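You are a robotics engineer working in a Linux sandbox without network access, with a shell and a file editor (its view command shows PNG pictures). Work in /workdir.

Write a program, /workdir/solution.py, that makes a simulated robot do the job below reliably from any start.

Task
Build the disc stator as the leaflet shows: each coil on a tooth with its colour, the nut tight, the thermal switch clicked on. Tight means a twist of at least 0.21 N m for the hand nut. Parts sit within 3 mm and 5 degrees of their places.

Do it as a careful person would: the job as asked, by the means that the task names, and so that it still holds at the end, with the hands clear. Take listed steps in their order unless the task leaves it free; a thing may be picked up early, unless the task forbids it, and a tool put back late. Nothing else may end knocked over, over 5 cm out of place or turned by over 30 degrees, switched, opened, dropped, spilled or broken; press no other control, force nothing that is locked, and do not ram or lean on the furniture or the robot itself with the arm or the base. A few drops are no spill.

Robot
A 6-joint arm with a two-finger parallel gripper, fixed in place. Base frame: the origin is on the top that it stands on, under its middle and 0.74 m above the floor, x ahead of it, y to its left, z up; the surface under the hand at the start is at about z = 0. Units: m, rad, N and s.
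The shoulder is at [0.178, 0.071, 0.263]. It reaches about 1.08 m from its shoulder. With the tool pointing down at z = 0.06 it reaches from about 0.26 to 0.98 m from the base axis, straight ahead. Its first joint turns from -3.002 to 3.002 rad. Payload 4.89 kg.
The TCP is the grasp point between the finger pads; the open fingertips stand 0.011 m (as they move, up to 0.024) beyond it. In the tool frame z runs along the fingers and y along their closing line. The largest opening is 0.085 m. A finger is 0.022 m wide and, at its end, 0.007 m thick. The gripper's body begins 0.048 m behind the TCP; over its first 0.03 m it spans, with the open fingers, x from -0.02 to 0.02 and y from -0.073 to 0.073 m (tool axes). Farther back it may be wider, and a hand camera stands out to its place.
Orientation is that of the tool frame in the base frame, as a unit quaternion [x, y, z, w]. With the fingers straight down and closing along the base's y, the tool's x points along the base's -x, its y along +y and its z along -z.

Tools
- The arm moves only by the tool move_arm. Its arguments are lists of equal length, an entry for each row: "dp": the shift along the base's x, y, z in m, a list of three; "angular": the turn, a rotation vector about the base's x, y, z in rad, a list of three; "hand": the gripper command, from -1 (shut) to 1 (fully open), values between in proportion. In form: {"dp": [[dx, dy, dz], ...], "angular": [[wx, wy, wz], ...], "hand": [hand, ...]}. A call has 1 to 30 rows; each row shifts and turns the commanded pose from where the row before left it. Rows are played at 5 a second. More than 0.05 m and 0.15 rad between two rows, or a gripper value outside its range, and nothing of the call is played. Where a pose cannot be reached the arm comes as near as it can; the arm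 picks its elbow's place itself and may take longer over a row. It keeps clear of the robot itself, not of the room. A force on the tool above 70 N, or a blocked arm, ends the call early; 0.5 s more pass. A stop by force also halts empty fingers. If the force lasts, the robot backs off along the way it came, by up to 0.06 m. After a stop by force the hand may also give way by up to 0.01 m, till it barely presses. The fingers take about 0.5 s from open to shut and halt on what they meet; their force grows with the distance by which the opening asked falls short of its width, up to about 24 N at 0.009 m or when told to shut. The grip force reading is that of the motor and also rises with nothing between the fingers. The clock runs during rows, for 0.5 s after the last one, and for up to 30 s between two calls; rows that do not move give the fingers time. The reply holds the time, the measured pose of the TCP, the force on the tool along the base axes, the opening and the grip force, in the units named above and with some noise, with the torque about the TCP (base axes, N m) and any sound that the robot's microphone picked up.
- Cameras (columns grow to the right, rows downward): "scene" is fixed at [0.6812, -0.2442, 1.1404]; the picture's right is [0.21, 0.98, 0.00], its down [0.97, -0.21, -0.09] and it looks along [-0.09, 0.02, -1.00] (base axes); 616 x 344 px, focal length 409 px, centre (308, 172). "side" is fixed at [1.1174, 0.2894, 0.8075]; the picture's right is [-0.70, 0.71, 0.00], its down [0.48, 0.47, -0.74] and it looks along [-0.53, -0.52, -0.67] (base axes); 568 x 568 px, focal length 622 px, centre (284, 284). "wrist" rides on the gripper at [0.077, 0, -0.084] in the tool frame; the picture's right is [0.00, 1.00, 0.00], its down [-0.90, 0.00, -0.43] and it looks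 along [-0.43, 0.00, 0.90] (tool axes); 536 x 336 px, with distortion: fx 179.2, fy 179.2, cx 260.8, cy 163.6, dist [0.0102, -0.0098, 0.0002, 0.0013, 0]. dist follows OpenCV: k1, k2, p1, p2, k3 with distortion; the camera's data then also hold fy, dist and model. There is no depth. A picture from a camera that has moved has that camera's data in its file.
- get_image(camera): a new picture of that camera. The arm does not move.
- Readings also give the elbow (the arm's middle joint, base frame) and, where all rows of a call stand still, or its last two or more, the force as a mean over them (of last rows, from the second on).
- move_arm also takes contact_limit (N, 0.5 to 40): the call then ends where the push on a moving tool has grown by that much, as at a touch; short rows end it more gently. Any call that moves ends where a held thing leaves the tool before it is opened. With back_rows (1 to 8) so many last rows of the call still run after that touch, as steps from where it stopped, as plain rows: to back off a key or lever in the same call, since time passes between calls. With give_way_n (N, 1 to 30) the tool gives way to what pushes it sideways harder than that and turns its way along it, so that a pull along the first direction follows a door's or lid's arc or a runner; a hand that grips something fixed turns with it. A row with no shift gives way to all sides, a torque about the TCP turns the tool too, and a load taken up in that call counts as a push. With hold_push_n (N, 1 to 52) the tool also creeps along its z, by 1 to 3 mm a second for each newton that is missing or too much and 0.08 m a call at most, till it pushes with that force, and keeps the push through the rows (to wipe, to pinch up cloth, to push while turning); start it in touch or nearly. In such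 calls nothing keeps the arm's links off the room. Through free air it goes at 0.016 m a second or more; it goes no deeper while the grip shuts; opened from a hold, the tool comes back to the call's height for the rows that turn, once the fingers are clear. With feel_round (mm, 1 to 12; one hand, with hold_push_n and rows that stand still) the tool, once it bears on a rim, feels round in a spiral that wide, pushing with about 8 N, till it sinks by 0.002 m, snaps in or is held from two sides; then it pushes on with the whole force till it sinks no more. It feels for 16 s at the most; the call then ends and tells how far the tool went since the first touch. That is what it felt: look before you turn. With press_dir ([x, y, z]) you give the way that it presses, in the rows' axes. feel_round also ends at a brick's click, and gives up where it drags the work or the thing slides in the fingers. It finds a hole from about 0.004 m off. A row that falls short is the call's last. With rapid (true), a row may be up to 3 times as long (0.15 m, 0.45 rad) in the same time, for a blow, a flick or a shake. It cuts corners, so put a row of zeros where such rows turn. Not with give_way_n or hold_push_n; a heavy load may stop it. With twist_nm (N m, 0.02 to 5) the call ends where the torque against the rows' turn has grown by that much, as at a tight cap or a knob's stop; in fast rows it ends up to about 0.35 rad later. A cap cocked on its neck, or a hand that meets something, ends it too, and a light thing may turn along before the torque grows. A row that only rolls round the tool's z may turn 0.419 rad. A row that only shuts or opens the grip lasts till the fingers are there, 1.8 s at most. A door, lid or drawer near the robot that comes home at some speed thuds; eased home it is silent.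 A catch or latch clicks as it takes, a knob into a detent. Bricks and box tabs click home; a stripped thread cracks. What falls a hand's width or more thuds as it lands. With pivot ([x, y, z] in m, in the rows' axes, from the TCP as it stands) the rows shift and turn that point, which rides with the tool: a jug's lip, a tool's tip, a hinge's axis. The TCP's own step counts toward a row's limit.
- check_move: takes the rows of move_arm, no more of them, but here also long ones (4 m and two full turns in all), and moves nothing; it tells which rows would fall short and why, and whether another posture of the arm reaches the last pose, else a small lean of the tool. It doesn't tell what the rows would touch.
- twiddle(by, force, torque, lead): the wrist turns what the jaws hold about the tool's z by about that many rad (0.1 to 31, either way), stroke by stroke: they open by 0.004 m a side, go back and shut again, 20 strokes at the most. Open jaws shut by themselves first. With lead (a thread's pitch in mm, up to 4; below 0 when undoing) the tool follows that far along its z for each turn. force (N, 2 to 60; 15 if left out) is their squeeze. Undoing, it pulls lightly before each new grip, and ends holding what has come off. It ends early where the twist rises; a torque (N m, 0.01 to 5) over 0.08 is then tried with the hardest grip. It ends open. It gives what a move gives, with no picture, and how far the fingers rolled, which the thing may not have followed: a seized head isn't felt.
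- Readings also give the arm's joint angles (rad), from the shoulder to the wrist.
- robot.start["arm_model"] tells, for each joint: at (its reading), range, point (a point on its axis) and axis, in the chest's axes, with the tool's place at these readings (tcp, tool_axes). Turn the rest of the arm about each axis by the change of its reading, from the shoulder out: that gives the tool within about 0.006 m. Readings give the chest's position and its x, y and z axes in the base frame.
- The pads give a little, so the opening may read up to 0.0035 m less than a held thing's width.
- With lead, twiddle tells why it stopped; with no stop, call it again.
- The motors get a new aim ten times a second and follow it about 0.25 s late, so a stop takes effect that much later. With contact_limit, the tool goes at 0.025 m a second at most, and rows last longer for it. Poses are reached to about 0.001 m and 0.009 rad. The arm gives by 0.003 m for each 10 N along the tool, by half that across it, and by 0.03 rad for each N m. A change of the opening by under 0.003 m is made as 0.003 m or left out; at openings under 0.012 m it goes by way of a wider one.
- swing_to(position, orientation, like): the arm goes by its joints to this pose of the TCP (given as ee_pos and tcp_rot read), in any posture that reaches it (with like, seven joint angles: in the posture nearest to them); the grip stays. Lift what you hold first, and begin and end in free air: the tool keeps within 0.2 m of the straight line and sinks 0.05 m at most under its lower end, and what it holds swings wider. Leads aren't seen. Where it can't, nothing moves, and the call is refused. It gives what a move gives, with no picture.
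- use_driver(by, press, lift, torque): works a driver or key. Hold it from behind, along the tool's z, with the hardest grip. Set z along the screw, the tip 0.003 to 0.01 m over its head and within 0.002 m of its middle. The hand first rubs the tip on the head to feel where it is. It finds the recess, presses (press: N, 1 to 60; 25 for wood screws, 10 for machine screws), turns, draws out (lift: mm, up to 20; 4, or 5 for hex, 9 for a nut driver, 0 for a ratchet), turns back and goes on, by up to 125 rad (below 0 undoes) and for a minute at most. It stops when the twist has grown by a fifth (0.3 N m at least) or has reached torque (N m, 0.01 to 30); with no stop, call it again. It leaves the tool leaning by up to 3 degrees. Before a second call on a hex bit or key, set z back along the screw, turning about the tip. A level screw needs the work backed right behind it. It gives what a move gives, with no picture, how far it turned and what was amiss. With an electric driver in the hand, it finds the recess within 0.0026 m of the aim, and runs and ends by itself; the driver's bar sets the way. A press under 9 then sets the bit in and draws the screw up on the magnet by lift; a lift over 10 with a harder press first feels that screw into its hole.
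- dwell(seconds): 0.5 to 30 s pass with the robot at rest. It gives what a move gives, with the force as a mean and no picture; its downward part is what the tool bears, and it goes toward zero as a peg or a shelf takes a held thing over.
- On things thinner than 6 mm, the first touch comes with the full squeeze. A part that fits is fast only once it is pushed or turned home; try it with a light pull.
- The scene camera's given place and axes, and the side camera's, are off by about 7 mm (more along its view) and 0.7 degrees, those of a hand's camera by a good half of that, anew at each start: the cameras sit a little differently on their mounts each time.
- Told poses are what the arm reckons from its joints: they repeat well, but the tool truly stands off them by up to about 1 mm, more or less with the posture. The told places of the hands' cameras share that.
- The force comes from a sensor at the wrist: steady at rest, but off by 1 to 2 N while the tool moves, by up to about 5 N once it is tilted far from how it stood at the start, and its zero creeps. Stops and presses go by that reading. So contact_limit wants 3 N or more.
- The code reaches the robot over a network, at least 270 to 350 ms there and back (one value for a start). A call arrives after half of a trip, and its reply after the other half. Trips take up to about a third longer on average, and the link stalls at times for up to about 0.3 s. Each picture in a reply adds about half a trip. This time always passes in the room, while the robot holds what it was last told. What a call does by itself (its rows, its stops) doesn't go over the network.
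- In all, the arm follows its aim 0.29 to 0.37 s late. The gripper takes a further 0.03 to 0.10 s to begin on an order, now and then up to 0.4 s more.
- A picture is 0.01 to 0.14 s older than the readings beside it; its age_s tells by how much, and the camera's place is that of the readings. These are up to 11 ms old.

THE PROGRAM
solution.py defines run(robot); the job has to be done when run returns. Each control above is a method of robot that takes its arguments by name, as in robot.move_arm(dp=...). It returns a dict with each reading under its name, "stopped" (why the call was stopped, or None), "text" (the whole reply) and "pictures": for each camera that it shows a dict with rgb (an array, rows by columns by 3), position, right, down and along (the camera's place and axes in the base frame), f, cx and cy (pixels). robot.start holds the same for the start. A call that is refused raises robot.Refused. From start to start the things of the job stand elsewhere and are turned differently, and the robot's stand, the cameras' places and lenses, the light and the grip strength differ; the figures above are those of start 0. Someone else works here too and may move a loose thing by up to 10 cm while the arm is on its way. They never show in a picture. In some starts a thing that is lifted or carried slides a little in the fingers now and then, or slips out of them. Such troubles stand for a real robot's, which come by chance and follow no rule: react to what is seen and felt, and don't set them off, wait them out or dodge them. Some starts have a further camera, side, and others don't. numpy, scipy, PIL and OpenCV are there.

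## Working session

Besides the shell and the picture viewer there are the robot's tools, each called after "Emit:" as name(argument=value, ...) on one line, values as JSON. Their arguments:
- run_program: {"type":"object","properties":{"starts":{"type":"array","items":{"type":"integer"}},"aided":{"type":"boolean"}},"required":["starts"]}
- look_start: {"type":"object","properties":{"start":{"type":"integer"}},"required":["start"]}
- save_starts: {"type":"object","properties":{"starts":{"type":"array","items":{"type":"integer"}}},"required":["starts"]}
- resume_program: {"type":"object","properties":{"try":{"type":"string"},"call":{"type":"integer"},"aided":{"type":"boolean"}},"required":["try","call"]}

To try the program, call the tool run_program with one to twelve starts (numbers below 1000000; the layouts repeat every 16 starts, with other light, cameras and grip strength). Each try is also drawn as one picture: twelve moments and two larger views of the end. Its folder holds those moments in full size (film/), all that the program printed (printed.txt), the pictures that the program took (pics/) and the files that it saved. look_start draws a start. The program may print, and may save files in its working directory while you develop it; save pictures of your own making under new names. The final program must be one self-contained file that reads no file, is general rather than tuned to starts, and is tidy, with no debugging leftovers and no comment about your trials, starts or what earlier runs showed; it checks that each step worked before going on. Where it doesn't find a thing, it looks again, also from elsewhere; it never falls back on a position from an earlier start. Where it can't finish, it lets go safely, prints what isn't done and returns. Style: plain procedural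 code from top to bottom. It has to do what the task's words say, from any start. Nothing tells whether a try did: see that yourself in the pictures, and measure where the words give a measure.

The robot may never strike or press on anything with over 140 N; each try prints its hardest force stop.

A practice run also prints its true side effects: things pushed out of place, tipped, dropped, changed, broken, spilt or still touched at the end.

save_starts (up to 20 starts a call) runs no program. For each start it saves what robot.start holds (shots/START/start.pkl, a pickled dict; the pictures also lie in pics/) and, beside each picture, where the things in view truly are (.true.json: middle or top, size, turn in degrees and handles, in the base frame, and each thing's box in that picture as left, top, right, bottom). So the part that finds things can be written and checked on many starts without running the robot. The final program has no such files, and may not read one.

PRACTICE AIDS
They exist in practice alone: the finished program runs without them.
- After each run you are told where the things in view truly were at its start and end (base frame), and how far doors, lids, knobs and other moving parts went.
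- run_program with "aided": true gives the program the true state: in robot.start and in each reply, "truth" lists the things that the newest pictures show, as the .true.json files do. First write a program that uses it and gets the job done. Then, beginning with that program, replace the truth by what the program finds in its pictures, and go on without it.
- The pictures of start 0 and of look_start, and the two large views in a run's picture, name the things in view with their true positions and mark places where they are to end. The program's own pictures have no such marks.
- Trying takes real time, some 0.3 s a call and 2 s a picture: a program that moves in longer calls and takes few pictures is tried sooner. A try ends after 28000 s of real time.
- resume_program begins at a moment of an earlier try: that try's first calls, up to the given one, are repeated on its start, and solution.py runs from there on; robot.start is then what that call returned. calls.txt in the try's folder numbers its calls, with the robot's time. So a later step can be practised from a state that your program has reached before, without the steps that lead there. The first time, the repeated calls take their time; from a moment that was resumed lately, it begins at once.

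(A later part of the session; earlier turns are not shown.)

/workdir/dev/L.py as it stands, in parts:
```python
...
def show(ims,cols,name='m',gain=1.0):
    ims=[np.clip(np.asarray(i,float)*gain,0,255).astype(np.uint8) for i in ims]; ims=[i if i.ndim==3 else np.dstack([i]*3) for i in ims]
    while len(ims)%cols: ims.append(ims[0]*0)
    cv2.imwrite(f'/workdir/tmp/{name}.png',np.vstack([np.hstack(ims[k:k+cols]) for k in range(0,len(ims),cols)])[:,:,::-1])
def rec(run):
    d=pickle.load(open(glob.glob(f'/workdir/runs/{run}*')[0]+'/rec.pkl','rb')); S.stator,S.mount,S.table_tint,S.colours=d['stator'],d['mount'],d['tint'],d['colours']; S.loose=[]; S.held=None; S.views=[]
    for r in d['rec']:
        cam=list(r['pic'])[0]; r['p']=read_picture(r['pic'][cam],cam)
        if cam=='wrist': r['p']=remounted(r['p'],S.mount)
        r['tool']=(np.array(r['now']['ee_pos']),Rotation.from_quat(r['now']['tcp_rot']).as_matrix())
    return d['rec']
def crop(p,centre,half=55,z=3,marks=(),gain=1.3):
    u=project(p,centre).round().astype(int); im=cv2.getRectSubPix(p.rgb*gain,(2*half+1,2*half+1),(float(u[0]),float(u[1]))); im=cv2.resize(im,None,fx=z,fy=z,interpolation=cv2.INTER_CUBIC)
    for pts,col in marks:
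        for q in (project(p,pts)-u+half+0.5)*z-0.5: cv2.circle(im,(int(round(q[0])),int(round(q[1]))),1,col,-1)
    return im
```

Emit:
run_program(starts=[58,60,63,65,72,73,74,75], aided=true)

```text
start 58: the program ran to its end; ended at 6371 s after 1090 calls; force stops 0; side effects: none; picture: runs/035_start58/film.png
truly, at the start (base frame, m): red coil middle [0.481, -0.436, 0.012], turned 172.0 degrees; yellow coil middle [0.748, -0.139, 0.012], turned 89.0 degrees; blue coil middle [0.949, -0.39, 0.012], turned 142.0 degrees; red coil middle [0.93, -0.063, 0.012], turned -161.0 degrees; yellow coil middle [0.934, -0.213, 0.012], turned -122.0 degrees; blue coil middle [0.492, -0.147, 0.012], turned 13.0 degrees; red coil middle [0.567, -0.454, 0.012], turned 32.0 degrees; yellow coil middle [0.593, -0.116, 0.012], turned 1.0 degrees; blue coil middle [0.295, -0.271, 0.012], turned -121.0 degrees; centre bush middle [0.775, -0.29, 0.012], turned -116.0 degrees; connection board middle [0.254, -0.492, 0.009], turned 15.0 degrees; hand nut middle [0.301, -0.168, 0.008], turned 115.0 degrees; thermal switch middle [0.735, -0.052, 0.008], turned -177.0 degrees
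truly, at the end (base frame, m): red coil middle [0.622, -0.254, 0.034], turned 30.0 degrees; yellow coil middle [0.59, -0.228, 0.034], turned 70.0 degrees; blue coil middle [0.63, -0.296, 0.034], turned -10.0 degrees; red coil middle [0.517, -0.254, 0.034], turned 151.0 degrees; yellow coil middle [0.61, -0.332, 0.034], turned -50.0 degrees; blue coil middle [0.549, -0.227, 0.034], turned 110.0 degrees; red coil middle [0.57, -0.346, 0.034], turned -90.0 degrees; yellow coil middle [0.51, -0.295, 0.034], turned -170.0 degrees; blue coil middle [0.531, -0.332, 0.034], turned -130.0 degrees; connection board middle [0.57, -0.285, 0.055], turned 62.0 degrees; hand nut middle [0.569, -0.285, 0.072], turned 168.0 degrees; thermal switch middle [0.735, -0.052, 0.008], turned -177.0 degrees; leaflet middle [0.584, -0.608, 0.133], turned 178.0 degrees
Trying again: injected.
Trying again: injected.
Trying again: injected.
Trying again: injected.
Trying again: injected.
Trying again: the fingers did not close on the connection board.
Trying again: the fingers did not close on the connection board.
Trying again: the fingers did not close on the connection board.
Trying again: the fingers did not close on the connection board.
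Trying again: the fingers did not close on the connection board.
Trying again: the fingers did not close on the connection board.
Trying again: injected.
Trying again: the hand nut did not come tight.
Trying again: the hand nut did not come tight.
Trying again: the hand nut did not come tight.
Trying again: the hand nut did not come tight.
Trying again: the hand nut did not come tight.
Trying again: the hand nut did not come tight.
Trying again: the hand nut did not come tight.
Trying again: the hand nut did not come tight.
Trying again: the hand nut did not come tight.
Trying again: the hand nut did not come tight.
Trying again: the hand nut did not come tight.
Trying again: the hand nut did not come tight.
Trying again: the hand nut did not come tight.
Trying again: the hand nut did not come tight.
Stopped: the hand nut could not be fitted. Not done: hand nut, thermal switch.

start 60: the program ran to its end; ended at 1779 s after 523 calls; force stops 0; side effects: none; picture: runs/035_start60/film.png
truly, at the start (base frame, m): red coil middle [0.451, -0.428, 0.012], turned -143.0 degrees; yellow coil middle [0.691, -0.25, 0.012], turned 148.0 degrees; blue coil middle [0.844, -0.449, 0.012], turned -57.0 degrees; red coil middle [0.602, -0.111, 0.012], turned 25.0 degrees; yellow coil middle [0.955, -0.233, 0.012], turned -137.0 degrees; blue coil middle [0.408, -0.106, 0.012], turned 31.0 degrees; red coil middle [0.707, -0.397, 0.012], turned 3.0 degrees; yellow coil middle [0.209, -0.34, 0.012], turned 114.0 degrees; blue coil middle [0.318, -0.286, 0.012], turned 131.0 degrees; centre bush middle [0.788, -0.208, 0.012], turned 49.0 degrees; connection board middle [0.352, -0.409, 0.009], turned 83.0 degrees; hand nut middle [0.254, -0.415,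 0.008], turned -27.0 degrees; thermal switch middle [0.79, -0.3, 0.008], turned 27.0 degrees; leaflet middle [0.592, -0.598, 0.133], turned 179.0 degrees
truly, at the end (base frame, m): red coil middle [0.467, -0.254, 0.034], turned 150.0 degrees; yellow coil middle [0.46, -0.295, 0.034], turned -170.0 degrees; blue coil middle [0.844, -0.449, 0.012], turned -57.0 degrees; red coil middle [0.52, -0.346, 0.034], turned -90.0 degrees; yellow coil middle [0.541, -0.228, 0.034], turned 70.0 degrees; blue coil middle [0.408, -0.106, 0.012], turned 31.0 degrees; red coil middle [0.573, -0.255, 0.034], turned 30.0 degrees; yellow coil middle [0.559, -0.332, 0.034], turned -50.0 degrees; blue coil middle [0.594, -0.216, 0.032], turned 39.0 degrees; centre bush middle [0.788, -0.208, 0.012], turned 49.0 degrees; connection board middle [0.352, -0.409, 0.009], turned 83.0 degrees; hand nut middle [0.254, -0.415, 0.008], turned -27.0 degrees; thermal switch middle [0.79, -0.3, 0.008], turned 27.0 degrees; scrap tray middle [0.025, -0.335, 0.015], turned -180.0 degrees; leaflet middle [-0.1, -0.589, 0.133], turned -180.0 degrees; new carbon brush middle [0.047, -0.22, 0.029], turned -180.0 degrees
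Trying again: injected.
Trying again: injected.
Trying again: injected.
Stopped: a blue coil was not found. Not done: blue coil, centre bush, connection board, hand nut, thermal switch.

start 63: the program ran to its end; ended at 6025 s after 973 calls; force stops 0; side effects: none; picture: runs/035_start63/film.png
truly, at the start (base frame, m): red coil middle [0.221, -0.279, 0.012], turned -38.0 degrees; yellow coil middle [0.706, -0.287, 0.012], turned -7.0 degrees; blue coil middle [0.756, -0.41, 0.012], turned 135.0 degrees; red coil middle [0.875, -0.43, 0.012], turned -80.0 degrees; yellow coil middle [0.513, -0.046, 0.012], turned -30.0 degrees; blue coil middle [0.297, -0.167, 0.012], turned -34.0 degrees; red coil middle [0.833, -0.213, 0.012], turned -56.0 degrees; yellow coil middle [0.1, -0.341, 0.012], turned 101.0 degrees; blue coil middle [0.168, -0.446, 0.012], turned 161.0 degrees; centre bush middle [0.605, -0.072, 0.012], turned -160.0 degrees; connection board middle [0.326, -0.416, 0.009], turned -104.0 degrees; hand nut middle [0.439, -0.449, 0.008], turned -62.0 degrees; thermal switch middle [0.536, -0.45, 0.008], turned -3.0 degrees; leaflet middle [0.479, -0.602, 0.133], turned -177.0 degrees; leaflet middle [-0.15, -0.589, 0.133], turned -180.0 degrees
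truly, at the end (base frame, m): red coil middle [0.522, -0.254, 0.034], turned 30.0 degrees; yellow coil middle [0.49, -0.228, 0.034], turned 70.0 degrees; blue coil middle [0.53, -0.296, 0.034], turned -9.0 degrees; red coil middle [0.417, -0.255, 0.034], turned 150.0 degrees; yellow coil middle [0.41, -0.296, 0.034], turned -170.0 degrees; blue coil middle [0.43, -0.332, 0.034], turned -130.0 degrees; red coil middle [0.469, -0.346, 0.034], turned -90.0 degrees; yellow coil middle [0.509, -0.331, 0.034], turned -50.0 degrees; blue coil middle [0.449, -0.228, 0.034], turned 110.0 degrees; connection board middle [0.47, -0.285, 0.055], turned 146.0 degrees; hand nut middle [0.47, -0.285, 0.072], turned 91.0 degrees; thermal switch middle [0.536, -0.45, 0.008], turned -3.0 degrees; leaflet middle [0.479, -0.602, 0.133], turned -177.0 degrees
Trying again: injected.
Trying again: the fingers did not close on the yellow coil.
Trying again: injected.
Trying again: injected.
Trying again: injected.
Trying again: the connection board is not as it was seen before.
Trying again: injected.
Trying again: the hand nut did not come tight.
Trying again: the hand nut did not come tight.
Trying again: the hand nut did not come tight.
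Trying again: the hand nut did not come tight.
Trying again: the hand nut did not come tight.
Trying again: the hand nut did not come tight.
Trying again: the hand nut did not come tight.
Trying again: the hand nut did not come tight.
Trying again: the hand nut did not come tight.
Trying again: the hand nut did not come tight.
Trying again: the hand nut did not come tight.
Trying again: the hand nut did not come tight.
Trying again: the hand nut did not come tight.
Trying again: the hand nut did not come tight.
Stopped: the hand nut could not be fitted. Not done: hand nut, thermal switch.

start 65: the program ran to its end; ended at 792 s after 414 calls; force stops 0; side effects: none; picture: runs/035_start65/film.png
truly, at the start (base frame, m): red coil middle [0.356, -0.377, 0.012], turned -86.0 degrees; yellow coil middle [0.679, -0.384, 0.012], turned -119.0 degrees; blue coil middle [0.844, -0.336, 0.012], turned 136.0 degrees; red coil middle [0.708, -0.247, 0.012], turned -162.0 degrees; yellow coil middle [0.758, -0.086, 0.012], turned -92.0 degrees; blue coil middle [0.464, -0.043, 0.012], turned 111.0 degrees; red coil middle [0.966, -0.168, 0.012], turned 43.0 degrees; yellow coil middle [0.237, -0.345, 0.012], turned 141.0 degrees; blue coil middle [0.274, -0.223, 0.012], turned 145.0 degrees; centre bush middle [0.762, -0.33, 0.012], turned -105.0 degrees; connection board middle [0.347, -0.114, 0.009], turned -110.0 degrees; hand nut middle [0.158, -0.255, 0.008], turned 4.0 degrees; thermal switch middle [0.831, -0.238, 0.008], turned 147.0 degrees; leaflet middle [0.529, -0.546, 0.133], turned -177.0 degrees
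truly, at the end (base frame, m): red coil middle [0.467, -0.205, 0.034], turned 150.0 degrees; yellow coil middle [0.541, -0.178, 0.034], turned 70.0 degrees; blue coil middle [0.58, -0.246, 0.034], turned -10.0 degrees; red coil middle [0.52, -0.296, 0.034], turned -90.0 degrees; yellow coil middle [0.46, -0.245, 0.034], turned -170.0 degrees; blue coil middle [0.499, -0.178, 0.034], turned 110.0 degrees; red coil middle [0.573, -0.204, 0.034], turned 30.0 degrees; yellow coil middle [0.56, -0.281, 0.034], turned -50.0 degrees; blue coil middle [0.481, -0.282, 0.034], turned -129.0 degrees; centre bush middle [0.368, -0.137, 0.02], turned -90.0 degrees; connection board middle [0.346, -0.108, 0.009], turned -119.0 degrees; hand nut middle [0.158, -0.255, 0.008], turned 4.0 degrees; thermal switch middle [0.831, -0.238, 0.008], turned 147.0 degrees; scrap tray middle [0.025, -0.285, 0.015], turned -180.0 degrees
Trying again: injected.
Trying again: the fingers did not close on the red coil.
Trying again: injected.
Trying again: injected.
Trying again: injected.
Stopped: a centre bush lies out of reach. Not done: centre bush, connection board, hand nut, thermal switch.

start 72: the program ran to its end; ended at 1708 s after 842 calls; force stops 0; side effects: none; picture: runs/035_start72/film.png
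truly, at the start (base frame, m): red coil middle [0.57, -0.06, 0.012], turned -131.0 degrees; yellow coil middle [0.538, -0.433, 0.012], turned -1.0 degrees; blue coil middle [0.779, -0.129, 0.012], turned 147.0 degrees; red coil middle [0.635, -0.428, 0.012], turned 89.0 degrees; yellow coil middle [0.93, -0.312, 0.012], turned -30.0 degrees; blue coil middle [0.176, -0.492, 0.012], turned 147.0 degrees; red coil middle [0.829, -0.32, 0.012], turned 123.0 degrees; yellow coil middle [0.283, -0.054, 0.012], turned -16.0 degrees; blue coil middle [0.323, -0.386, 0.012], turned -8.0 degrees; centre bush middle [0.835, -0.515, 0.012], turned -111.0 degrees; connection board middle [0.361, -0.175, 0.009], turned 74.0 degrees; hand nut middle [0.151, -0.405, 0.008], turned 133.0 degrees; thermal switch middle [0.838, -0.126, 0.008], turned -5.0 degrees; leaflet middle [0.519, -0.596, 0.133], turned -178.0 degrees
truly, at the end (base frame, m): red coil middle [0.572, -0.254, 0.034], turned 30.0 degrees; yellow coil middle [0.46, -0.296, 0.034], turned -170.0 degrees; blue coil middle [0.482, -0.332, 0.034], turned -130.0 degrees; red coil middle [0.467, -0.254, 0.034], turned 150.0 degrees; yellow coil middle [0.559, -0.332, 0.034], turned -50.0 degrees; blue coil middle [0.5, -0.228, 0.034], turned 110.0 degrees; red coil middle [0.52, -0.346, 0.034], turned -90.0 degrees; yellow coil middle [0.54, -0.228, 0.034], turned 70.0 degrees; blue coil middle [0.58, -0.295, 0.034], turned -10.0 degrees; connection board middle [0.52, -0.284, 0.055], turned -27.0 degrees; hand nut middle [0.52, -0.285, 0.072], turned 50.0 degrees; thermal switch middle [0.791, -0.166, 0.013], turned -5.0 degrees; leaflet middle [-0.1, -0.589, 0.133], turned -180.0 degrees; scrap tray middle [0.025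, -0.335, 0.015], turned -180.0 degrees; brush guard middle [-0.2, -0.31, 0.104], turned -180.0 degrees
Trying again: injected.
Trying again: the fingers did not close on the red coil.
Trying again: the red coil slipped out of the fingers.
Trying again: the red coil slipped out of the fingers.
Trying again: injected.
Trying again: the yellow coil slipped out of the fingers.
Trying again: the yellow coil slipped out of the fingers.
Trying again: injected.
Trying again: the blue coil slipped out of the fingers.
Trying again: injected.
Trying again: the centre bush slipped out of the fingers.
Trying again: injected.
Trying again: the connection board is not as it was seen before.
Trying again: injected.
Trying again: the thermal switch is not where it was seen.
Stopped: a thermal switch lies out of reach. Not done: thermal switch.

start 73: the program ran to its end; ended at 1807 s after 821 calls; force stops 0; side effects: none; picture: runs/035_start73/film.png
truly, at the start (base frame, m): red coil middle [0.238, -0.229, 0.012], turned 167.0 degrees; yellow coil middle [0.705, -0.365, 0.012], turned -34.0 degrees; blue coil middle [0.921, -0.257, 0.012], turned 149.0 degrees; red coil middle [0.686, -0.158, 0.012], turned -23.0 degrees; yellow coil middle [0.78, -0.154, 0.012], turned 106.0 degrees; blue coil middle [0.497, -0.422, 0.012], turned -17.0 degrees; red coil middle [0.522, -0.111, 0.012], turned 40.0 degrees; yellow coil middle [0.413, -0.076, 0.012], turned 141.0 degrees; blue coil middle [0.17, -0.498, 0.012], turned -179.0 degrees; centre bush middle [0.623, -0.422, 0.012], turned -76.0 degrees; connection board middle [0.3, -0.327, 0.009], turned 89.0 degrees; hand nut middle [0.394, -0.415, 0.008], turned -84.0 degrees; thermal switch middle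 [0.794, -0.243, 0.008], turned 20.0 degrees
truly, at the end (base frame, m): red coil middle [0.468, -0.254, 0.034], turned 150.0 degrees; yellow coil middle [0.461, -0.296, 0.034], turned -170.0 degrees; blue coil middle [0.499, -0.228, 0.034], turned 110.0 degrees; red coil middle [0.521, -0.345, 0.034], turned -90.0 degrees; yellow coil middle [0.56, -0.332, 0.034], turned -50.0 degrees; blue coil middle [0.481, -0.332, 0.034], turned -130.0 degrees; red coil middle [0.572, -0.254, 0.034], turned 30.0 degrees; yellow coil middle [0.541, -0.228, 0.034], turned 70.0 degrees; blue coil middle [0.58, -0.296, 0.034], turned -10.0 degrees; connection board middle [0.52, -0.285, 0.055], turned 122.0 degrees; hand nut middle [0.52, -0.285, 0.072], turned -43.0 degrees; thermal switch middle [0.52, -0.185, 0.035], turned -180.0 degrees; leaflet middle [0.489, -0.585, 0.133], turned 179.0 degrees
Trying again: injected.
Trying again: the fingers did not close on the red coil.
Trying again: the fingers did not close on the red coil.
Trying again: injected.
Trying again: the yellow coil slipped out of the fingers.
Trying again: injected.
Trying again: injected.
Trying again: injected.
Trying again: the hand nut slipped out of the fingers.
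Trying again: injected.
The stator is built.

start 74: the program ran to its end; ended at 6576 s after 1063 calls; force stops 0; side effects: none; picture: runs/035_start74/film.png
truly, at the start (base frame, m): red coil middle [0.482, -0.436, 0.012], turned 172.0 degrees; yellow coil middle [0.748, -0.139, 0.012], turned 89.0 degrees; blue coil middle [0.949, -0.39, 0.012], turned 142.0 degrees; red coil middle [0.93, -0.062, 0.012], turned -161.0 degrees; yellow coil middle [0.934, -0.213, 0.012], turned -122.0 degrees; blue coil middle [0.492, -0.147, 0.012], turned 13.0 degrees; red coil middle [0.567, -0.454, 0.012], turned 32.0 degrees; yellow coil middle [0.593, -0.116, 0.012], turned 1.0 degrees; blue coil middle [0.295, -0.271, 0.012], turned -121.0 degrees; centre bush middle [0.775, -0.29, 0.012], turned -116.0 degrees; connection board middle [0.254, -0.492, 0.009], turned 15.0 degrees; hand nut middle [0.301, -0.168, 0.008], turned 115.0 degrees; thermal switch middle [0.735, -0.052, 0.008], turned -177.0 degrees; scrap tray middle [0.075, -0.335, 0.015], turned -180.0 degrees; leaflet middle [0.584, -0.607, 0.133], turned 178.0 degrees; new carbon brush middle [0.097, -0.22, 0.029], turned -180.0 degrees
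truly, at the end (base frame, m): red coil middle [0.571, -0.345, 0.034], turned -90.0 degrees; yellow coil middle [0.591, -0.227, 0.034], turned 70.0 degrees; blue coil middle [0.63, -0.296, 0.034], turned -10.0 degrees; red coil middle [0.518, -0.254, 0.034], turned 150.0 degrees; yellow coil middle [0.609, -0.332, 0.034], turned -50.0 degrees; blue coil middle [0.55, -0.228, 0.034], turned 110.0 degrees; red coil middle [0.623, -0.254, 0.034], turned 30.0 degrees; yellow coil middle [0.51, -0.295, 0.034], turned -170.0 degrees; blue coil middle [0.531, -0.331, 0.034], turned -129.0 degrees; connection board middle [0.57, -0.285, 0.055], turned 122.0 degrees; hand nut middle [0.57, -0.285, 0.072], turned -104.0 degrees; thermal switch middle [0.735, -0.052, 0.008], turned -177.0 degrees; leaflet middle [0.584, -0.607, 0.133], turned 178.0 degrees
Trying again: injected.
Trying again: the red coil slipped out of the fingers.
Trying again: injected.
Trying again: injected.
Trying again: the blue coil slipped out of the fingers.
Trying again: injected.
Trying again: injected.
Trying again: the connection board slipped out of the fingers.
Trying again: injected.
Trying again: the hand nut did not come tight.
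Trying again: the hand nut did not come tight.
Trying again: the hand nut did not come tight.
Trying again: the hand nut did not come tight.
Trying again: the hand nut did not come tight.
Trying again: the hand nut did not come tight.
Trying again: the hand nut did not come tight.
Trying again: the hand nut did not come tight.
Trying again: the hand nut did not come tight.
Trying again: the hand nut did not come tight.
Trying again: the hand nut did not come tight.
Trying again: the hand nut did not come tight.
Trying again: the hand nut did not come tight.
Trying again: the hand nut did not come tight.
Stopped: the hand nut could not be fitted. Not done: hand nut, thermal switch.

start 75: the program ran to its end; ended at 1268 s after 549 calls; force stops 0; side effects: none; picture: runs/035_start75/film.png
truly, at the start (base frame, m): red coil middle [0.415, -0.416, 0.012], turned 177.0 degrees; yellow coil middle [0.602, -0.421, 0.012], turned 83.0 degrees; blue coil middle [0.643, -0.229, 0.012], turned 47.0 degrees; red coil middle [0.732, -0.107, 0.012], turned 153.0 degrees; yellow coil middle [0.462, -0.088, 0.012], turned -158.0 degrees; blue coil middle [0.259, -0.148, 0.012], turned 111.0 degrees; red coil middle [0.884, -0.456, 0.012], turned 169.0 degrees; yellow coil middle [0.31, -0.235, 0.012], turned 81.0 degrees; blue coil middle [0.126, -0.426, 0.012], turned -70.0 degrees; centre bush middle [0.704, -0.309, 0.012], turned -11.0 degrees; connection board middle [0.158, -0.263, 0.009], turned -70.0 degrees; hand nut middle [0.206, -0.455, 0.008], turned -68.0 degrees; thermal switch middle [0.712, -0.444, 0.008], turned -38.0 degrees
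truly, at the end (base frame, m): red coil middle [0.47, -0.346, 0.034], turned -90.0 degrees; yellow coil middle [0.491, -0.228, 0.034], turned 70.0 degrees; blue coil middle [0.53, -0.296, 0.034], turned -10.0 degrees; red coil middle [0.523, -0.255, 0.034], turned 30.0 degrees; yellow coil middle [0.41, -0.295, 0.034], turned -170.0 degrees; blue coil middle [0.432, -0.332, 0.034], turned -130.0 degrees; red coil middle [0.418, -0.254, 0.034], turned 150.0 degrees; yellow coil middle [0.51, -0.331, 0.034], turned -50.0 degrees; blue coil middle [0.45, -0.228, 0.034], turned 110.0 degrees; centre bush middle [0.496, 0.071, 0.017], turned 48.0 degrees; connection board middle [0.158, -0.263, 0.009], turned -70.0 degrees; hand nut middle [0.206, -0.455, 0.008], turned -68.0 degrees; thermal switch middle [0.712, -0.444, 0.008], turned -38.0 degrees; leaflet middle [0.466, -0.591, 0.133], turned -178.0 degrees
Trying again: injected.
Trying again: the red coil slipped out of the fingers.
Trying again: the fingers did not close on the red coil.
Trying again: injected.
Trying again: the blue coil slipped out of the fingers.
Trying again: the blue coil slipped out of the fingers.
Trying again: the arm stopped on its way: stopped in row 1: the held thing left the tool; the commanded pose is now the measured one.
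Trying again: injected.
Stopped: a centre bush lies out of reach. Not done: centre bush, connection board, hand nut, thermal switch.
```

```bash
cd /workdir/runs; for s in 58 63 74 72 73; do echo == $s; grep -E "hand n|twiddle|!!" 035_start$s/log.txt | grep -v "parts" | head -16 | cut -c1-220; done
```

```text
== 58
1522 c734 p156 seated hand nut [-1.39 1.42 0.00] 0.25 False
1522 c734 p156 seated hand nut [-0.574 0.5018 0.] 0.25 False
1522 c734 p156 seated hand nut [0.2849 -0.4703 0.] 0.2083 False
1527 c739 p157 follow hand nut [0.3006 -0.1682 0.008] [-0.0018 0.0003 0.] 0 0.8542
1534 c743 p157 grip hand nut 0.0318 [-0.0004 -0.0001 -0.0001]
1542 c747 p157 INJECT hand nut edge [0.6839 -0.3342 0.] (((0.713 -0.333 0.008) 180) ((0.713 -0.333 0.008) 180))
1546 c750 p158 seated hand nut [2.23 -4.14 0.00] 0.2292 False
1546 c750 p158 seated hand nut [-0.31 1.26 0.00] 0.2292 False
1546 c750 p158 seated hand nut [0.1866 -0.0878 0.] 0.2083 False
1556 c758 p160 follow hand nut [0.7106 -0.3324 0.008] [-0.0003 -0.0001 0.] 0 0.75
1565 c763 p160 grip hand nut 0.0318 [0.0006 0.0004 -0.0002]
1569 c766 p161 held hand nut [-0.03 -0.20 -1.38] 0.4167
1571 c767 p161 lower hand nut [0.31 -0.76 11.90] (0.1 -0.8 -0.1)
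1578 c769 p162 held hand nut [0.07 0.09 -1.77] 0.4583
1588 c775 p163 seated hand nut [1.17 1.21 0.00] 0.6875 True
1653 c780 p163 twiddle 0.3 None 13 [0.0966 0.3107 0.9314]
== 63
1278 c615 p122 seated hand nut [0.32 -3.87 0.00] 0.25 False
1278 c615 p122 seated hand nut [-0.15 1.83 0.00] 0.2083 False
1278 c615 p122 seated hand nut [-0.181 0.1036 0.] 0.2292 False
1291 c623 p124 follow hand nut [0.4381 -0.4478 0.008] [0.0004 -0.002 0.] 0 0.875
1300 c628 p124 grip hand nut 0.0319 [0.0002 0. -0.0006]
1306 c632 p124 INJECT hand nut edge [0.5685 -0.3032 0.] (((0.615 -0.335 0.008) 180) ((0.615 -0.335 0.008) 180))
1310 c635 p125 seated hand nut [1.41 -3.46 0.00] 0.2708 False
1310 c635 p125 seated hand nut [-0.09 1.89 0.00] 0.2292 False
1310 c635 p125 seated hand nut [0.3031 0.5768 0.] 0.2292 False
1320 c643 p127 follow hand nut [0.6129 -0.3329 0.008] [0.0002 -0.0009 0.] 0 0.7292
1327 c646 p127 grip hand nut 0.0319 [-0.0004 0.0006 0.0003]
1330 c649 p128 held hand nut [0.0329 0.05 -1.053] 0.3958
1333 c650 p128 lower hand nut [0.05 -0.07 12.00] (0.2 0.1 0.7)
1338 c652 p129 held hand nut [0.24 0.09 -1.59] 0.5
1348 c658 p130 seated hand nut [1.0792 0.9761 0.] 0.7292 True
1411 c663 p130 twiddle 0.3 None 13 [0.571 0.4938 0.5314]
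== 74
417 c162 p39 !! stopped in row 2: the held thing left the tool; the commanded pose is now the measured one () [0.3573 -0.3742 0.0896]
1124 c475 p90 !! stopped in row 2: the held thing left the tool; the commanded pose is now the measured one () [0.8421 -0.1642 0.0951]
1525 c652 p129 !! stopped in row 4: the held thing left the tool; the commanded pose is now the measured one () [0.5731 -0.2313 0.1299]
1566 c680 p135 seated hand nut [-1.30 2.25 0.00] 0.25 False
1566 c680 p135 seated hand nut [-0.23 1.31 0.00] 0.2292 False
1566 c680 p135 seated hand nut [0.5601 0.2237 0.] 0.1875 False
1574 c689 p136 follow hand nut [0.3017 -0.1685 0.008] [-0.0001 -0.0011 0.] 0 1
1580 c692 p136 grip hand nut 0.032 [-0. -0.0001 0.0001]
1591 c696 p136 down hand nut [0.3303 -0.2849 0.016] 0.03763 [-0.0008 -0.0006 0.0006]
1594 c698 p136 INJECT hand nut side [0.3303 -0.2849 0.] (((0.333 -0.289 0.016) 90) ((0.333 -0.289 0.016) 90))
1599 c701 p137 seated hand nut [1.26 1.31 0.00] 0.2083 False
1599 c701 p137 seated hand nut [-0.0625 0.8771 0.] 0.1875 False
1599 c701 p137 seated hand nut [-1.1228 0.1217 0.] 0.1875 False
1603 c704 p138 hint hand nut [0.3308 -0.289 0.0058] 0.8333 False
1624 c713 p141 examine hand nut [0.3308 -0.289 0.0058] ([0.333 -0.2891 0.0145] [-0.7023 -0.7094 0.0589]) 0.6406 (True True True True)
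1624 c714 p141 shift hand nut [0.333 -0.2891 0.0145] 1 0.1664 -0.6981 0.032
== 72
252 c132 p28 !! stopped in row 9: the held thing left the tool; the commanded pose is now the measured one () [0.5884 -0.2254 0.1149]
279 c149 p31 !! stopped in row 2: the held thing left the tool; the commanded pose is now the measured one () [0.5487 -0.1126 0.0952]
485 c259 p52 !! stopped in row 24: the held thing left the tool; the commanded pose is now the measured one () [0.6385 -0.052 0.0505]
612 c334 p65 !! stopped in row 2: the held thing left the tool; the commanded pose is now the measured one () [0.9236 -0.3169 0.0842]
986 c499 p96 !! stopped in row 2: the held thing left the tool; the commanded pose is now the measured one () [0.1755 -0.4912 0.0901]
1102 c574 p108 !! stopped in row 2: the held thing left the tool; the commanded pose is now the measured one () [0.7136 -0.235 0.0918]
1278 c690 p132 seated hand nut [0.56 -4.23 0.00] 0.2708 False
1278 c690 p132 seated hand nut [-0.7396 1.1144 0.] 0.2083 False
1278 c690 p132 seated hand nut [-0.2238 -0.0075 0.] 0.2083 False
1287 c699 p133 follow hand nut [0.1518 -0.404 0.008] [-0.0003 0.0011 0.] 0 0.8958
1293 c702 p133 grip hand nut 0.0316 [0. -0.0005 0.0006]
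1305 c706 p133 down hand nut [0.1898 -0.3737 0.016] 0.03438 [-0.001 -0.0006 0.001]
1307 c708 p133 INJECT hand nut side [0.1898 -0.3737 0.] (((0.189 -0.375 0.016) 90) ((0.189 -0.375 0.016) 90))
1312 c711 p134 seated hand nut [0.1138 -1.0757 0.] 0.1667 False
1312 c711 p134 seated hand nut [0.64 -2.01 0.00] 0.1667 False
1312 c711 p134 seated hand nut [1.88 -1.96 0.00] 0.1667 False
== 73
472 c245 p52 !! stopped in row 5: the held thing left the tool; the commanded pose is now the measured one (heard: thud) [0.5325 -0.1459 0.1348]
1314 c607 p129 seated hand nut [-0.82 2.31 0.00] 0.2708 False
1314 c607 p129 seated hand nut [-0.17 1.27 0.00] 0.2292 False
1314 c607 p129 seated hand nut [0.4569 0.1706 0.] 0.2292 False
1320 c612 p130 follow hand nut [0.3942 -0.4145 0.008] [-0.0002 0.0005 0.] 0 0.9375
1326 c615 p130 grip hand nut 0.0315 [0.0005 -0.0002 0.0001]
1326 c616 p130 !! stopped in row 2: the held thing left the tool; the commanded pose is now the measured one () [0.3942 -0.4142 0.0861]
1328 c616 p130 SETBACK the hand nut slipped out of the fingers
1330 c619 p131 seated hand nut [2.13 -3.70 0.00] 0.2083 False
1330 c619 p131 seated hand nut [-0.52 1.35 0.00] 0.2292 False
1330 c619 p131 seated hand nut [0.1349 0.18 0.] 0.2708 False
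1342 c627 p133 follow hand nut [0.4132 -0.4089 0.008] [0.0003 0.0001 0.] 0 0.9167
1350 c632 p133 grip hand nut 0.0315 [-0.0001 0.0002 -0.0004]
1355 c635 p134 held hand nut [-0.0308 0.2846 -0.7847] 0.7292
1360 c638 p134 lower hand nut [0.20 -0.22 10.80] (0.8 -0.3 0.6)
1369 c644 p135 seated hand nut [0.3787 0.0099 0.] 0.8542 True
```

```bash
cd /workdir/runs; for s in 58 63 74 72 73; do echo == $s; grep -E "lower hand|held hand|twiddle|INJECT hand" 035_start$s/log.txt | head -12 | cut -c1-220; done; grep -E "lower hand" 03[23]*/log.txt | cut -c1-140; grep -n "twiddle" 035_start58/calls.txt | head -3 | cut -c1-400; ls 035_start58
```

```text
== 58
1542 c747 p157 INJECT hand nut edge [0.6839 -0.3342 0.] (((0.713 -0.333 0.008) 180) ((0.713 -0.333 0.008) 180))
1569 c766 p161 held hand nut [-0.03 -0.20 -1.38] 0.4167
1571 c767 p161 lower hand nut [0.31 -0.76 11.90] (0.1 -0.8 -0.1)
1578 c769 p162 held hand nut [0.07 0.09 -1.77] 0.4583
1653 c780 p163 twiddle 0.3 None 13 [0.0966 0.3107 0.9314]
1709 c782 p163 twiddle 0.3 None 13 [0.2966 0.1107 -0.9686]
1763 c784 p163 twiddle 0.3 None 13 [0.1966 0.3107 -0.6686]
1818 c787 p163 twiddle 0.3 None 13 [0.1966 -0.1893 -1.0686]
1874 c789 p163 twiddle 0.27 None 13 [0.7966 -0.0893 -0.6686]
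1928 c791 p163 twiddle 0.24 None 13 [0.80 -0.39 -1.27]
1992 c801 p164 twiddle 0.3 None 13 [0.1966 0.2107 -0.4686]
2047 c803 p164 twiddle 0.3 None 13 [0.70 -0.69 -1.27]
== 63
1306 c632 p124 INJECT hand nut edge [0.5685 -0.3032 0.] (((0.615 -0.335 0.008) 180) ((0.615 -0.335 0.008) 180))
1330 c649 p128 held hand nut [0.0329 0.05 -1.053] 0.3958
1333 c650 p128 lower hand nut [0.05 -0.07 12.00] (0.2 0.1 0.7)
1338 c652 p129 held hand nut [0.24 0.09 -1.59] 0.5
1411 c663 p130 twiddle 0.3 None 13 [0.571 0.4938 0.5314]
1466 c666 p130 twiddle 0.3 None 13 [-0.129 0.1938 -0.1686]
1520 c668 p130 twiddle 0.3 None 13 [0.47 0.79 -1.27]
1574 c670 p130 twiddle 0.3 None 13 [0.571 0.7938 -0.5686]
1628 c673 p130 twiddle 0.27 None 13 [0.57 -0.51 1.23]
1682 c675 p130 twiddle 0.24 None 13 [0.571 0.2938 -0.1686]
1745 c685 p131 twiddle 0.3 None 13 [0.07 0.29 -1.27]
1800 c688 p131 twiddle 0.3 None 13 [0.371 0.2938 -0.1686]
== 74
1594 c698 p136 INJECT hand nut side [0.3303 -0.2849 0.] (((0.333 -0.289 0.016) 90) ((0.333 -0.289 0.016) 90))
1687 c741 p145 held hand nut [0.0491 0.1416 -1.0547] 0.4583
1692 c743 p145 lower hand nut [-0.5744 0.1709 0.5] (0.4 -0.2 -0.1)
1768 c754 p146 twiddle 0.3 None 13 [-0.1148 -0.2618 -0.4686]
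1825 c757 p146 twiddle 0.3 None 13 [0.0852 -0.1618 -0.4686]
1882 c760 p146 twiddle 0.3 None 13 [-0.6148 -0.3618 -0.4686]
1939 c763 p146 twiddle 0.3 None 13 [-0.2148 -0.1618 0.5314]
1996 c766 p146 twiddle 0.27 None 13 [-0.0148 0.4382 -1.0686]
2052 c769 p146 twiddle 0.24 None 13 [-0.3148 0.2382 -0.0686]
2119 c779 p147 twiddle 0.3 None 13 [-0.4148 -0.2618 -0.6686]
2176 c782 p147 twiddle 0.3 None 13 [0.4852 0.3382 -1.1686]
2232 c784 p147 twiddle 0.3 None 13 [-0.3148 -0.5618 -1.1686]
== 72
1307 c708 p133 INJECT hand nut side [0.1898 -0.3737 0.] (((0.189 -0.375 0.016) 90) ((0.189 -0.375 0.016) 90))
1411 c754 p142 held hand nut [-0.44 -0.08 1.60] 0.7917
1415 c756 p142 lower hand nut [-0.23 0.05 9.10] (0.1 0.8 2.1)
1487 c767 p143 twiddle 0.3 None 13 [-0.19 -0.01 -2.67]
1541 c769 p143 twiddle 0.3 None 13 [-0.09 -0.21 -2.27]
1591 c771 p143 twiddle 0.3 the twist at the wrist rose to the torque asked for 9.39 [0.21 -0.11 -2.97]
== 73
1355 c635 p134 held hand nut [-0.0308 0.2846 -0.7847] 0.7292
1360 c638 p134 lower hand nut [0.20 -0.22 10.80] (0.8 -0.3 0.6)
1431 c648 p135 twiddle 0.3 None 13 [-0.13 0.74 -2.97]
1485 c650 p135 twiddle 0.3 None 13 [-0.93 0.64 -3.47]
1535 c652 p135 twiddle 0.3 the twist at the wrist rose to the torque asked for 9.407 [-0.03 0.44 -1.57]
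033_start56/log.txt:639 c384 p69 lower hand nut [0.00 0.58 9.40] (0.2 -0.2 0.7)
033_start57/log.txt:538 c323 p65 lower hand nut [-0.41 0.36 9.00] (0.4 0.2 0.9)
033_start58/log.txt:470 c299 p58 lower hand nut [0.03 0.20 9.30] (0.4 -0.7 -0.2)
033_start59/log.txt:710 c406 p84 lower hand nut [-0.34 0.11 9.60] (-0.1 -0.9 0.6)
033_start60/log.txt:543 c332 p67 lower hand nut [-0.10 0.28 9.20] (0.6 -0.3 0.4)
033_start63/log.txt:549 c339 p61 lower hand nut [-0.19 0.39 9.60] (0.4 -0.5 0.8)
033_start64/log.txt:586 c339 p64 lower hand nut [-0.51 0.44 9.30] (-0.2 1.2 1.1)
033_start65/log.txt:512 c324 p62 lower hand nut [-0.35 0.07 9.40] (-1.3 -0.3 1)
033_start66/log.txt:570 c343 p64 lower hand nut [-0.49 -0.00 9.50] (-0.6 -0.5 0.2)
033_start67/log.txt:584 c354 p66 lower hand nut [0.23 0.15 9.40] (0.2 -0.1 1.7)
033_start68/log.txt:642 c379 p72 lower hand nut [0.21 0.15 9.30] (-0.3 -0.8 0.7)
792:792 1653.1 s twiddle
794:794 1709.1 s twiddle
796:796 1763.2 s twiddle
calls.txt
film
film.png
log.txt
pics
printed.txt
rec.pkl
solution.py
```

```bash
cd /workdir/dev; cat > t5.py <<'E'
from L import *
ims=[]
for run,items in (('035_start58',[(157,(0.3006,-0.1682,0.012)),(159,(0.7106,-0.3324,0.012)),(160,(0.7106,-0.3324,0.012)),(161,None),(163,(0.57,-0.285,0.076))]),
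                  ('035_start63',[(124,(0.4381,-0.4478,0.012)),(126,(0.6129,-0.3329,0.012)),(127,(0.6129,-0.3329,0.012)),(128,None),(130,(0.47,-0.285,0.076))]),
                  ('035_start74',[(136,(0.3017,-0.1685,0.012)),(139,(0.333,-0.289,0.016)),(142,(0.333,-0.289,0.016)),(145,None),(146,(0.57,-0.285,0.076))]),
                  ('035_start72',[(133,(0.1518,-0.404,0.012)),(136,(0.189,-0.375,0.016)),(139,(0.189,-0.375,0.016)),(142,None),(143,(0.52,-0.285,0.076))])):
    R=rec(run)
    for i,c in items:
        c=np.array(c) if c else R[i]['tool'][0]+[0,0,-0.01]
        ims.append(crop(R[i]['p'],c,half=30,z=4))
show(ims,5)
E
python3 t5.py
```

```text
(no output)
```

View /workdir/tmp/m.png

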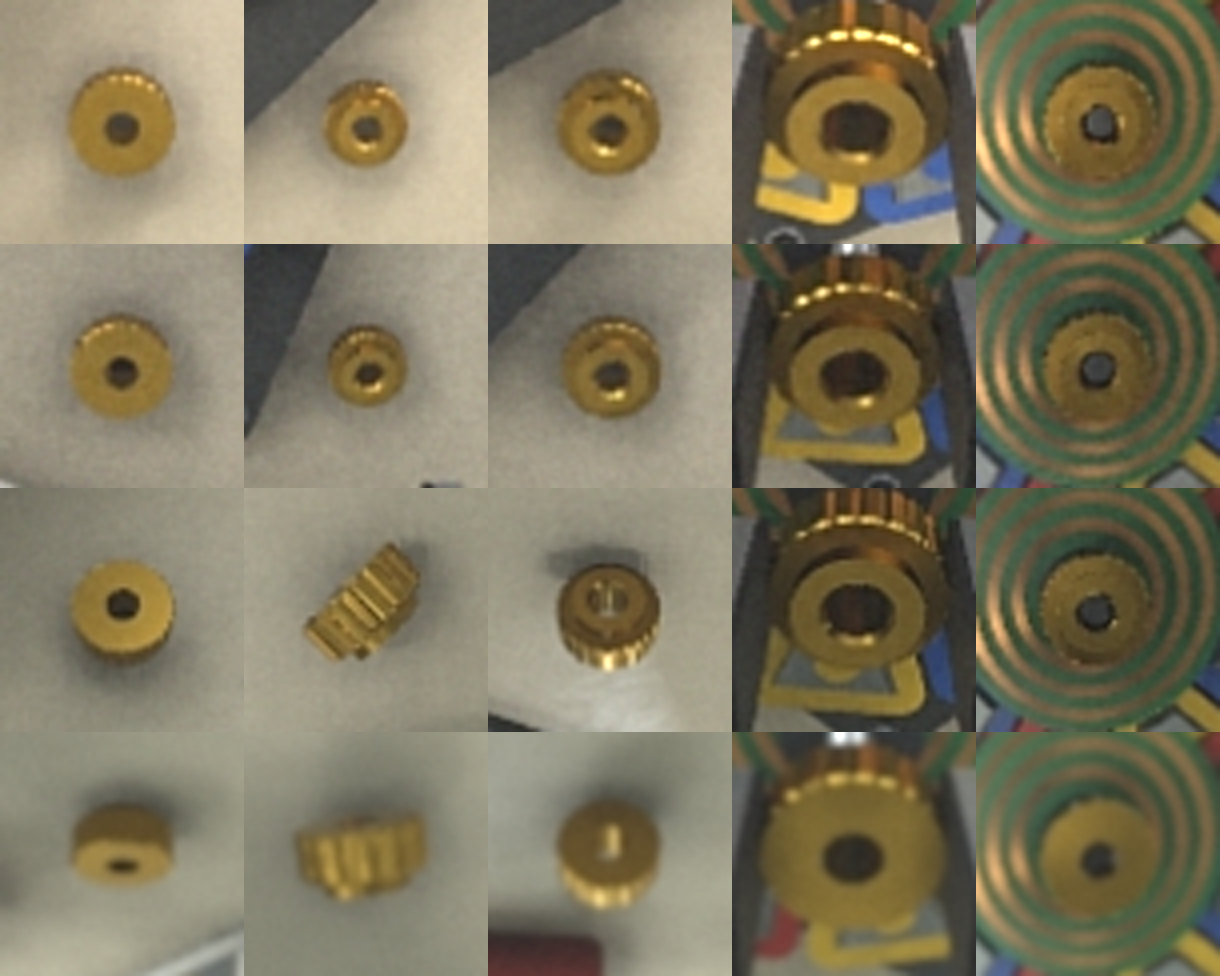

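```bash
cd /workdir/runs; for s in 65 75; do echo == $s; grep -E "INJECT c|examine c|ways|shift c|short" 035_start$s/log.txt | tail -8 | cut -c1-220; done; echo == 72; grep -E "switch|ways|short" 035_start72/log.txt | grep -v parts| tail -12 | cut -c1-250; echo == 58; grep -E "INJECT conn|examine conn|grip conn|shift conn|follow conn" 035_start58/log.txt | cut -c1-220; echo; grep -E "INJECT red|examine red|grip red|shift red" 035_start73/log.txt 035_start75/log.txt| cut -c1-200 | head -24
```

```text
== 65
743 c390 p74 INJECT centre bush edge [0.4028 -0.1335 0.] (((0.368 -0.137 0.02) 90) ((0.368 -0.137 0.02) 90))
775 c405 p79 examine centre bush [0.3468 -0.1013 0.0438] ([0.3459 -0.1074 0.0031] [0.4684 0.4758 0.7445]) 0.6198 (True True True True)
775 c405 p79 ways ((-1 (77.81 77.82 77.82)) (1 (77.81 77.82 77.82)))
== 75
1226 c527 p110 INJECT centre bush edge [0.4596 -0.1931 0.] ()
1255 c542 p115 examine centre bush [0.4553 -0.2103 0.0518] ([0.4567 -0.216 0.044] [0.9968 0.0789 -0.0137]) 0.4844 (True True True True)
1255 c542 p115 ways ((-1 (41.65 41.68 41.84)) (1 (41.65 41.67 41.84)))
== 72
1638 c800 p149 down thermal switch [0.7905 -0.1657 0.013] 0.03061 [0.0005 -0. 0.0011]
1647 c805 p150 SETBACK the thermal switch is not where it was seen
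1652 c808 p151 seated thermal switch [0.32 4.72 0.00] 0.25 True
1657 c811 p152 hint thermal switch [0.1544 -0.6111 0.0098] 0.85 False
1657 c811 p152 hint thermal switch [-0.0291 -0.4997 0.0844] 0.775 False
1657 c811 p152 hint thermal switch [-0.1452 -0.4473 0.0628] 0.75 False
1657 c811 p152 hint thermal switch [-0.0979 -0.4748 0.0508] 0.75 False
1657 c811 p152 hint thermal switch [0.0703 -0.5154 0.0621] 0.575 False
1657 c811 p152 hint thermal switch [-0.124 -0.4706 0.0254] 0.5 False
1675 c820 p155 examine thermal switch [0.1544 -0.6111 0.0098] ([0.1226 -0.579 0.0702] [-0.0649 0.3282 0.9424]) 0.2437 (True True True True)
1693 c829 p158 examine thermal switch [-0.0291 -0.4997 0.0844] ([-0.0438 -0.5062 0.0384] [-0.015 0.9735 0.2283]) 0.65 (True True True True)
1693 c829 p158 ways ((-1 (14.65 14.67 15.94)) (1 (15.61 15.64 15.66)))
== 58
1115 c533 p108 follow connection board [0.2535 -0.4928 0.009] [-0.0003 0.0002 0.] 0 1
1123 c537 p108 grip connection board 0.0318 [-0. 0.0006 -0.0007]
1135 c542 p108 INJECT connection board edge [0.6632 -0.2433 0.] (((0.684 -0.242 0.032) 33) ((0.684 -0.242 0.032) 33))
1170 c560 p114 examine connection board [0.6755 -0.2436 0.0157] ([0.6837 -0.2424 0.0324] [0.4725 0.2515 0.8447]) 0.9152 (True True True True)
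1170 c561 p114 shift connection board [0.6837 -0.2424 0.0324] 1 0.002681 0 0.032
1191 c567 p115 grip connection board 0.0459 [0.0012 -0.0002 0.0088]
1232 c588 p121 examine connection board [0.6793 -0.2502 0.0338] ([0.6843 -0.2428 0.0322] [0.4571 0.2619 0.85]) 0.9286 (True True True True)
1232 c589 p121 shift connection board [0.6843 -0.2428 0.0322] 1 0.002587 0 0.032
1249 c594 p122 grip connection board 0.0459 [0.0005 -0.0003 0.0088]
1285 c612 p127 examine connection board [0.6843 -0.2334 0.0098] ([0.6853 -0.2433 0.0322] [0.4544 0.2663 0.8501]) 0.8884 (True True True True)
1285 c613 p127 shift connection board [0.6853 -0.2433 0.0322] 1 0.003076 0 0.032
1303 c619 p128 grip connection board 0.0459 [0.0007 0.0001 0.0084]
1344 c640 p134 examine connection board [0.6806 -0.2506 0.0335] ([0.6854 -0.2434 0.0321] [0.4522 0.2687 0.8505]) 0.9487 (True True True True)
1344 c641 p134 shift connection board [0.6854 -0.2434 0.0321] 1 0.002507 0 0.032
1361 c646 p135 grip connection board 0.0459 [0.0002 0.0001 0.0087]
1403 c667 p141 examine connection board [0.6806 -0.2513 0.0337] ([0.6856 -0.2439 0.0323] [0.456 0.2698 0.8481]) 0.9375 (True True True True)
1403 c668 p141 shift connection board [0.6856 -0.2439 0.0323] 1 0.002535 0 0.032
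1421 c675 p142 grip connection board 0.0459 [0.0007 0.0002 0.0085]
1458 c693 p147 examine connection board [0.6854 -0.2351 0.0113] ([0.6865 -0.2443 0.0318] [0.46 0.2356 0.8561]) 0.875 (True True True True)
1458 c694 p147 shift connection board [0.6865 -0.2443 0.0318] 1 0.002997 0 0.032
1476 c701 p148 grip connection board 0.0459 [0.0005 -0.0007 0.0077]
1492 c714 p151 follow connection board [0.706 -0.2389 0.009] [0.001 -0.0008 0.] 0 0.6607
1499 c717 p151 grip connection board 0.0314 [0.0018 -0.0006 0.0048]

035_start73/log.txt:93 c54 p16 grip red coil 0.0441 [0.0002 0.0006 -0.0009]
035_start73/log.txt:100 c58 p16 INJECT red coil edge [0.4084 -0.3403 0.] (((0.396 -0.336 0.019) 18) ((0.396 -0.336 0.019) 18))
035_start73/log.txt:126 c76 p20 grip red coil 0.0481 [0. -0.0003 0.0002]
035_start73/log.txt:153 c96 p24 grip red coil 0.0471 [-0.0005 0.0003 0.0007]
035_start73/log.txt:207 c121 p29 grip red coil 0.0441 [0.0001 -0.0007 -0.0003]
035_start73/log.txt:244 c135 p33 shift red coil [0.2375 -0.2299 0.012] 1 0.01654 0.1745 0.048
035_start73/log.txt:256 c141 p34 grip red coil 0 [0.0007 0. 0.0001]
035_start73/log.txt:284 c157 p37 grip red coil 0.0441 [0.0001 -0.0009 0.0002]
035_start75/log.txt:90 c52 p16 grip red coil 0.0441 [-0. -0.0001 0.0002]
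035_start75/log.txt:101 c56 p16 INJECT red coil edge [0.3562 -0.2831 0.] (((0.285 -0.29 0.012) 180) ((0.285 -0.29 0.012) 180))
035_start75/log.txt:123 c70 p19 grip red coil 0.0441 [-0.0006 0.0002 -0.0007]
035_start75/log.txt:156 c91 p22 grip red coil 0.0441 [0.0006 -0.0003 0.0002]
035_start75/log.txt:207 c109 p27 examine red coil [0.7035 -0.1965 0.0284] ([0.7034 -0.1968 0.0217] [0.4486 -0.8937 0.]) 0.849 (True True True True)
035_start75/log.txt:207 c110 p27 shift red coil [0.7034 -0.1968 0.0217] 1 1.007 0 0.024
035_start75/log.txt:232 c116 p28 grip red coil 0.0239 [-0. 0.0002 0.0001]
035_start75/log.txt:285 c134 p32 examine red coil [0.7597 -0.1914 0.0481] ([0.7723 -0.197 0.0266] [0.3312 0.9435 0.0079]) 0.6979 (True True True True)
035_start75/log.txt:285 c135 p32 shift red coil [0.7723 -0.197 0.0266] 1 0.465 -0.6981 0.051
035_start75/log.txt:321 c145 p34 grip red coil 0.0487 [0.0007 -0.0006 0.0004]
035_start75/log.txt:360 c163 p36 grip red coil 0.0441 [0.0004 0.0003 0.0006]
035_start75/log.txt:374 c173 p38 shift red coil [0.8838 -0.4562 0.012] 1 0.02264 -0.1745 0.048
035_start75/log.txt:389 c181 p39 grip red coil 0 [-0.0006 0.0002 0.0007]
035_start75/log.txt:417 c197 p42 grip red coil 0.0441 [0. 0.0005 -0.0003]
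```

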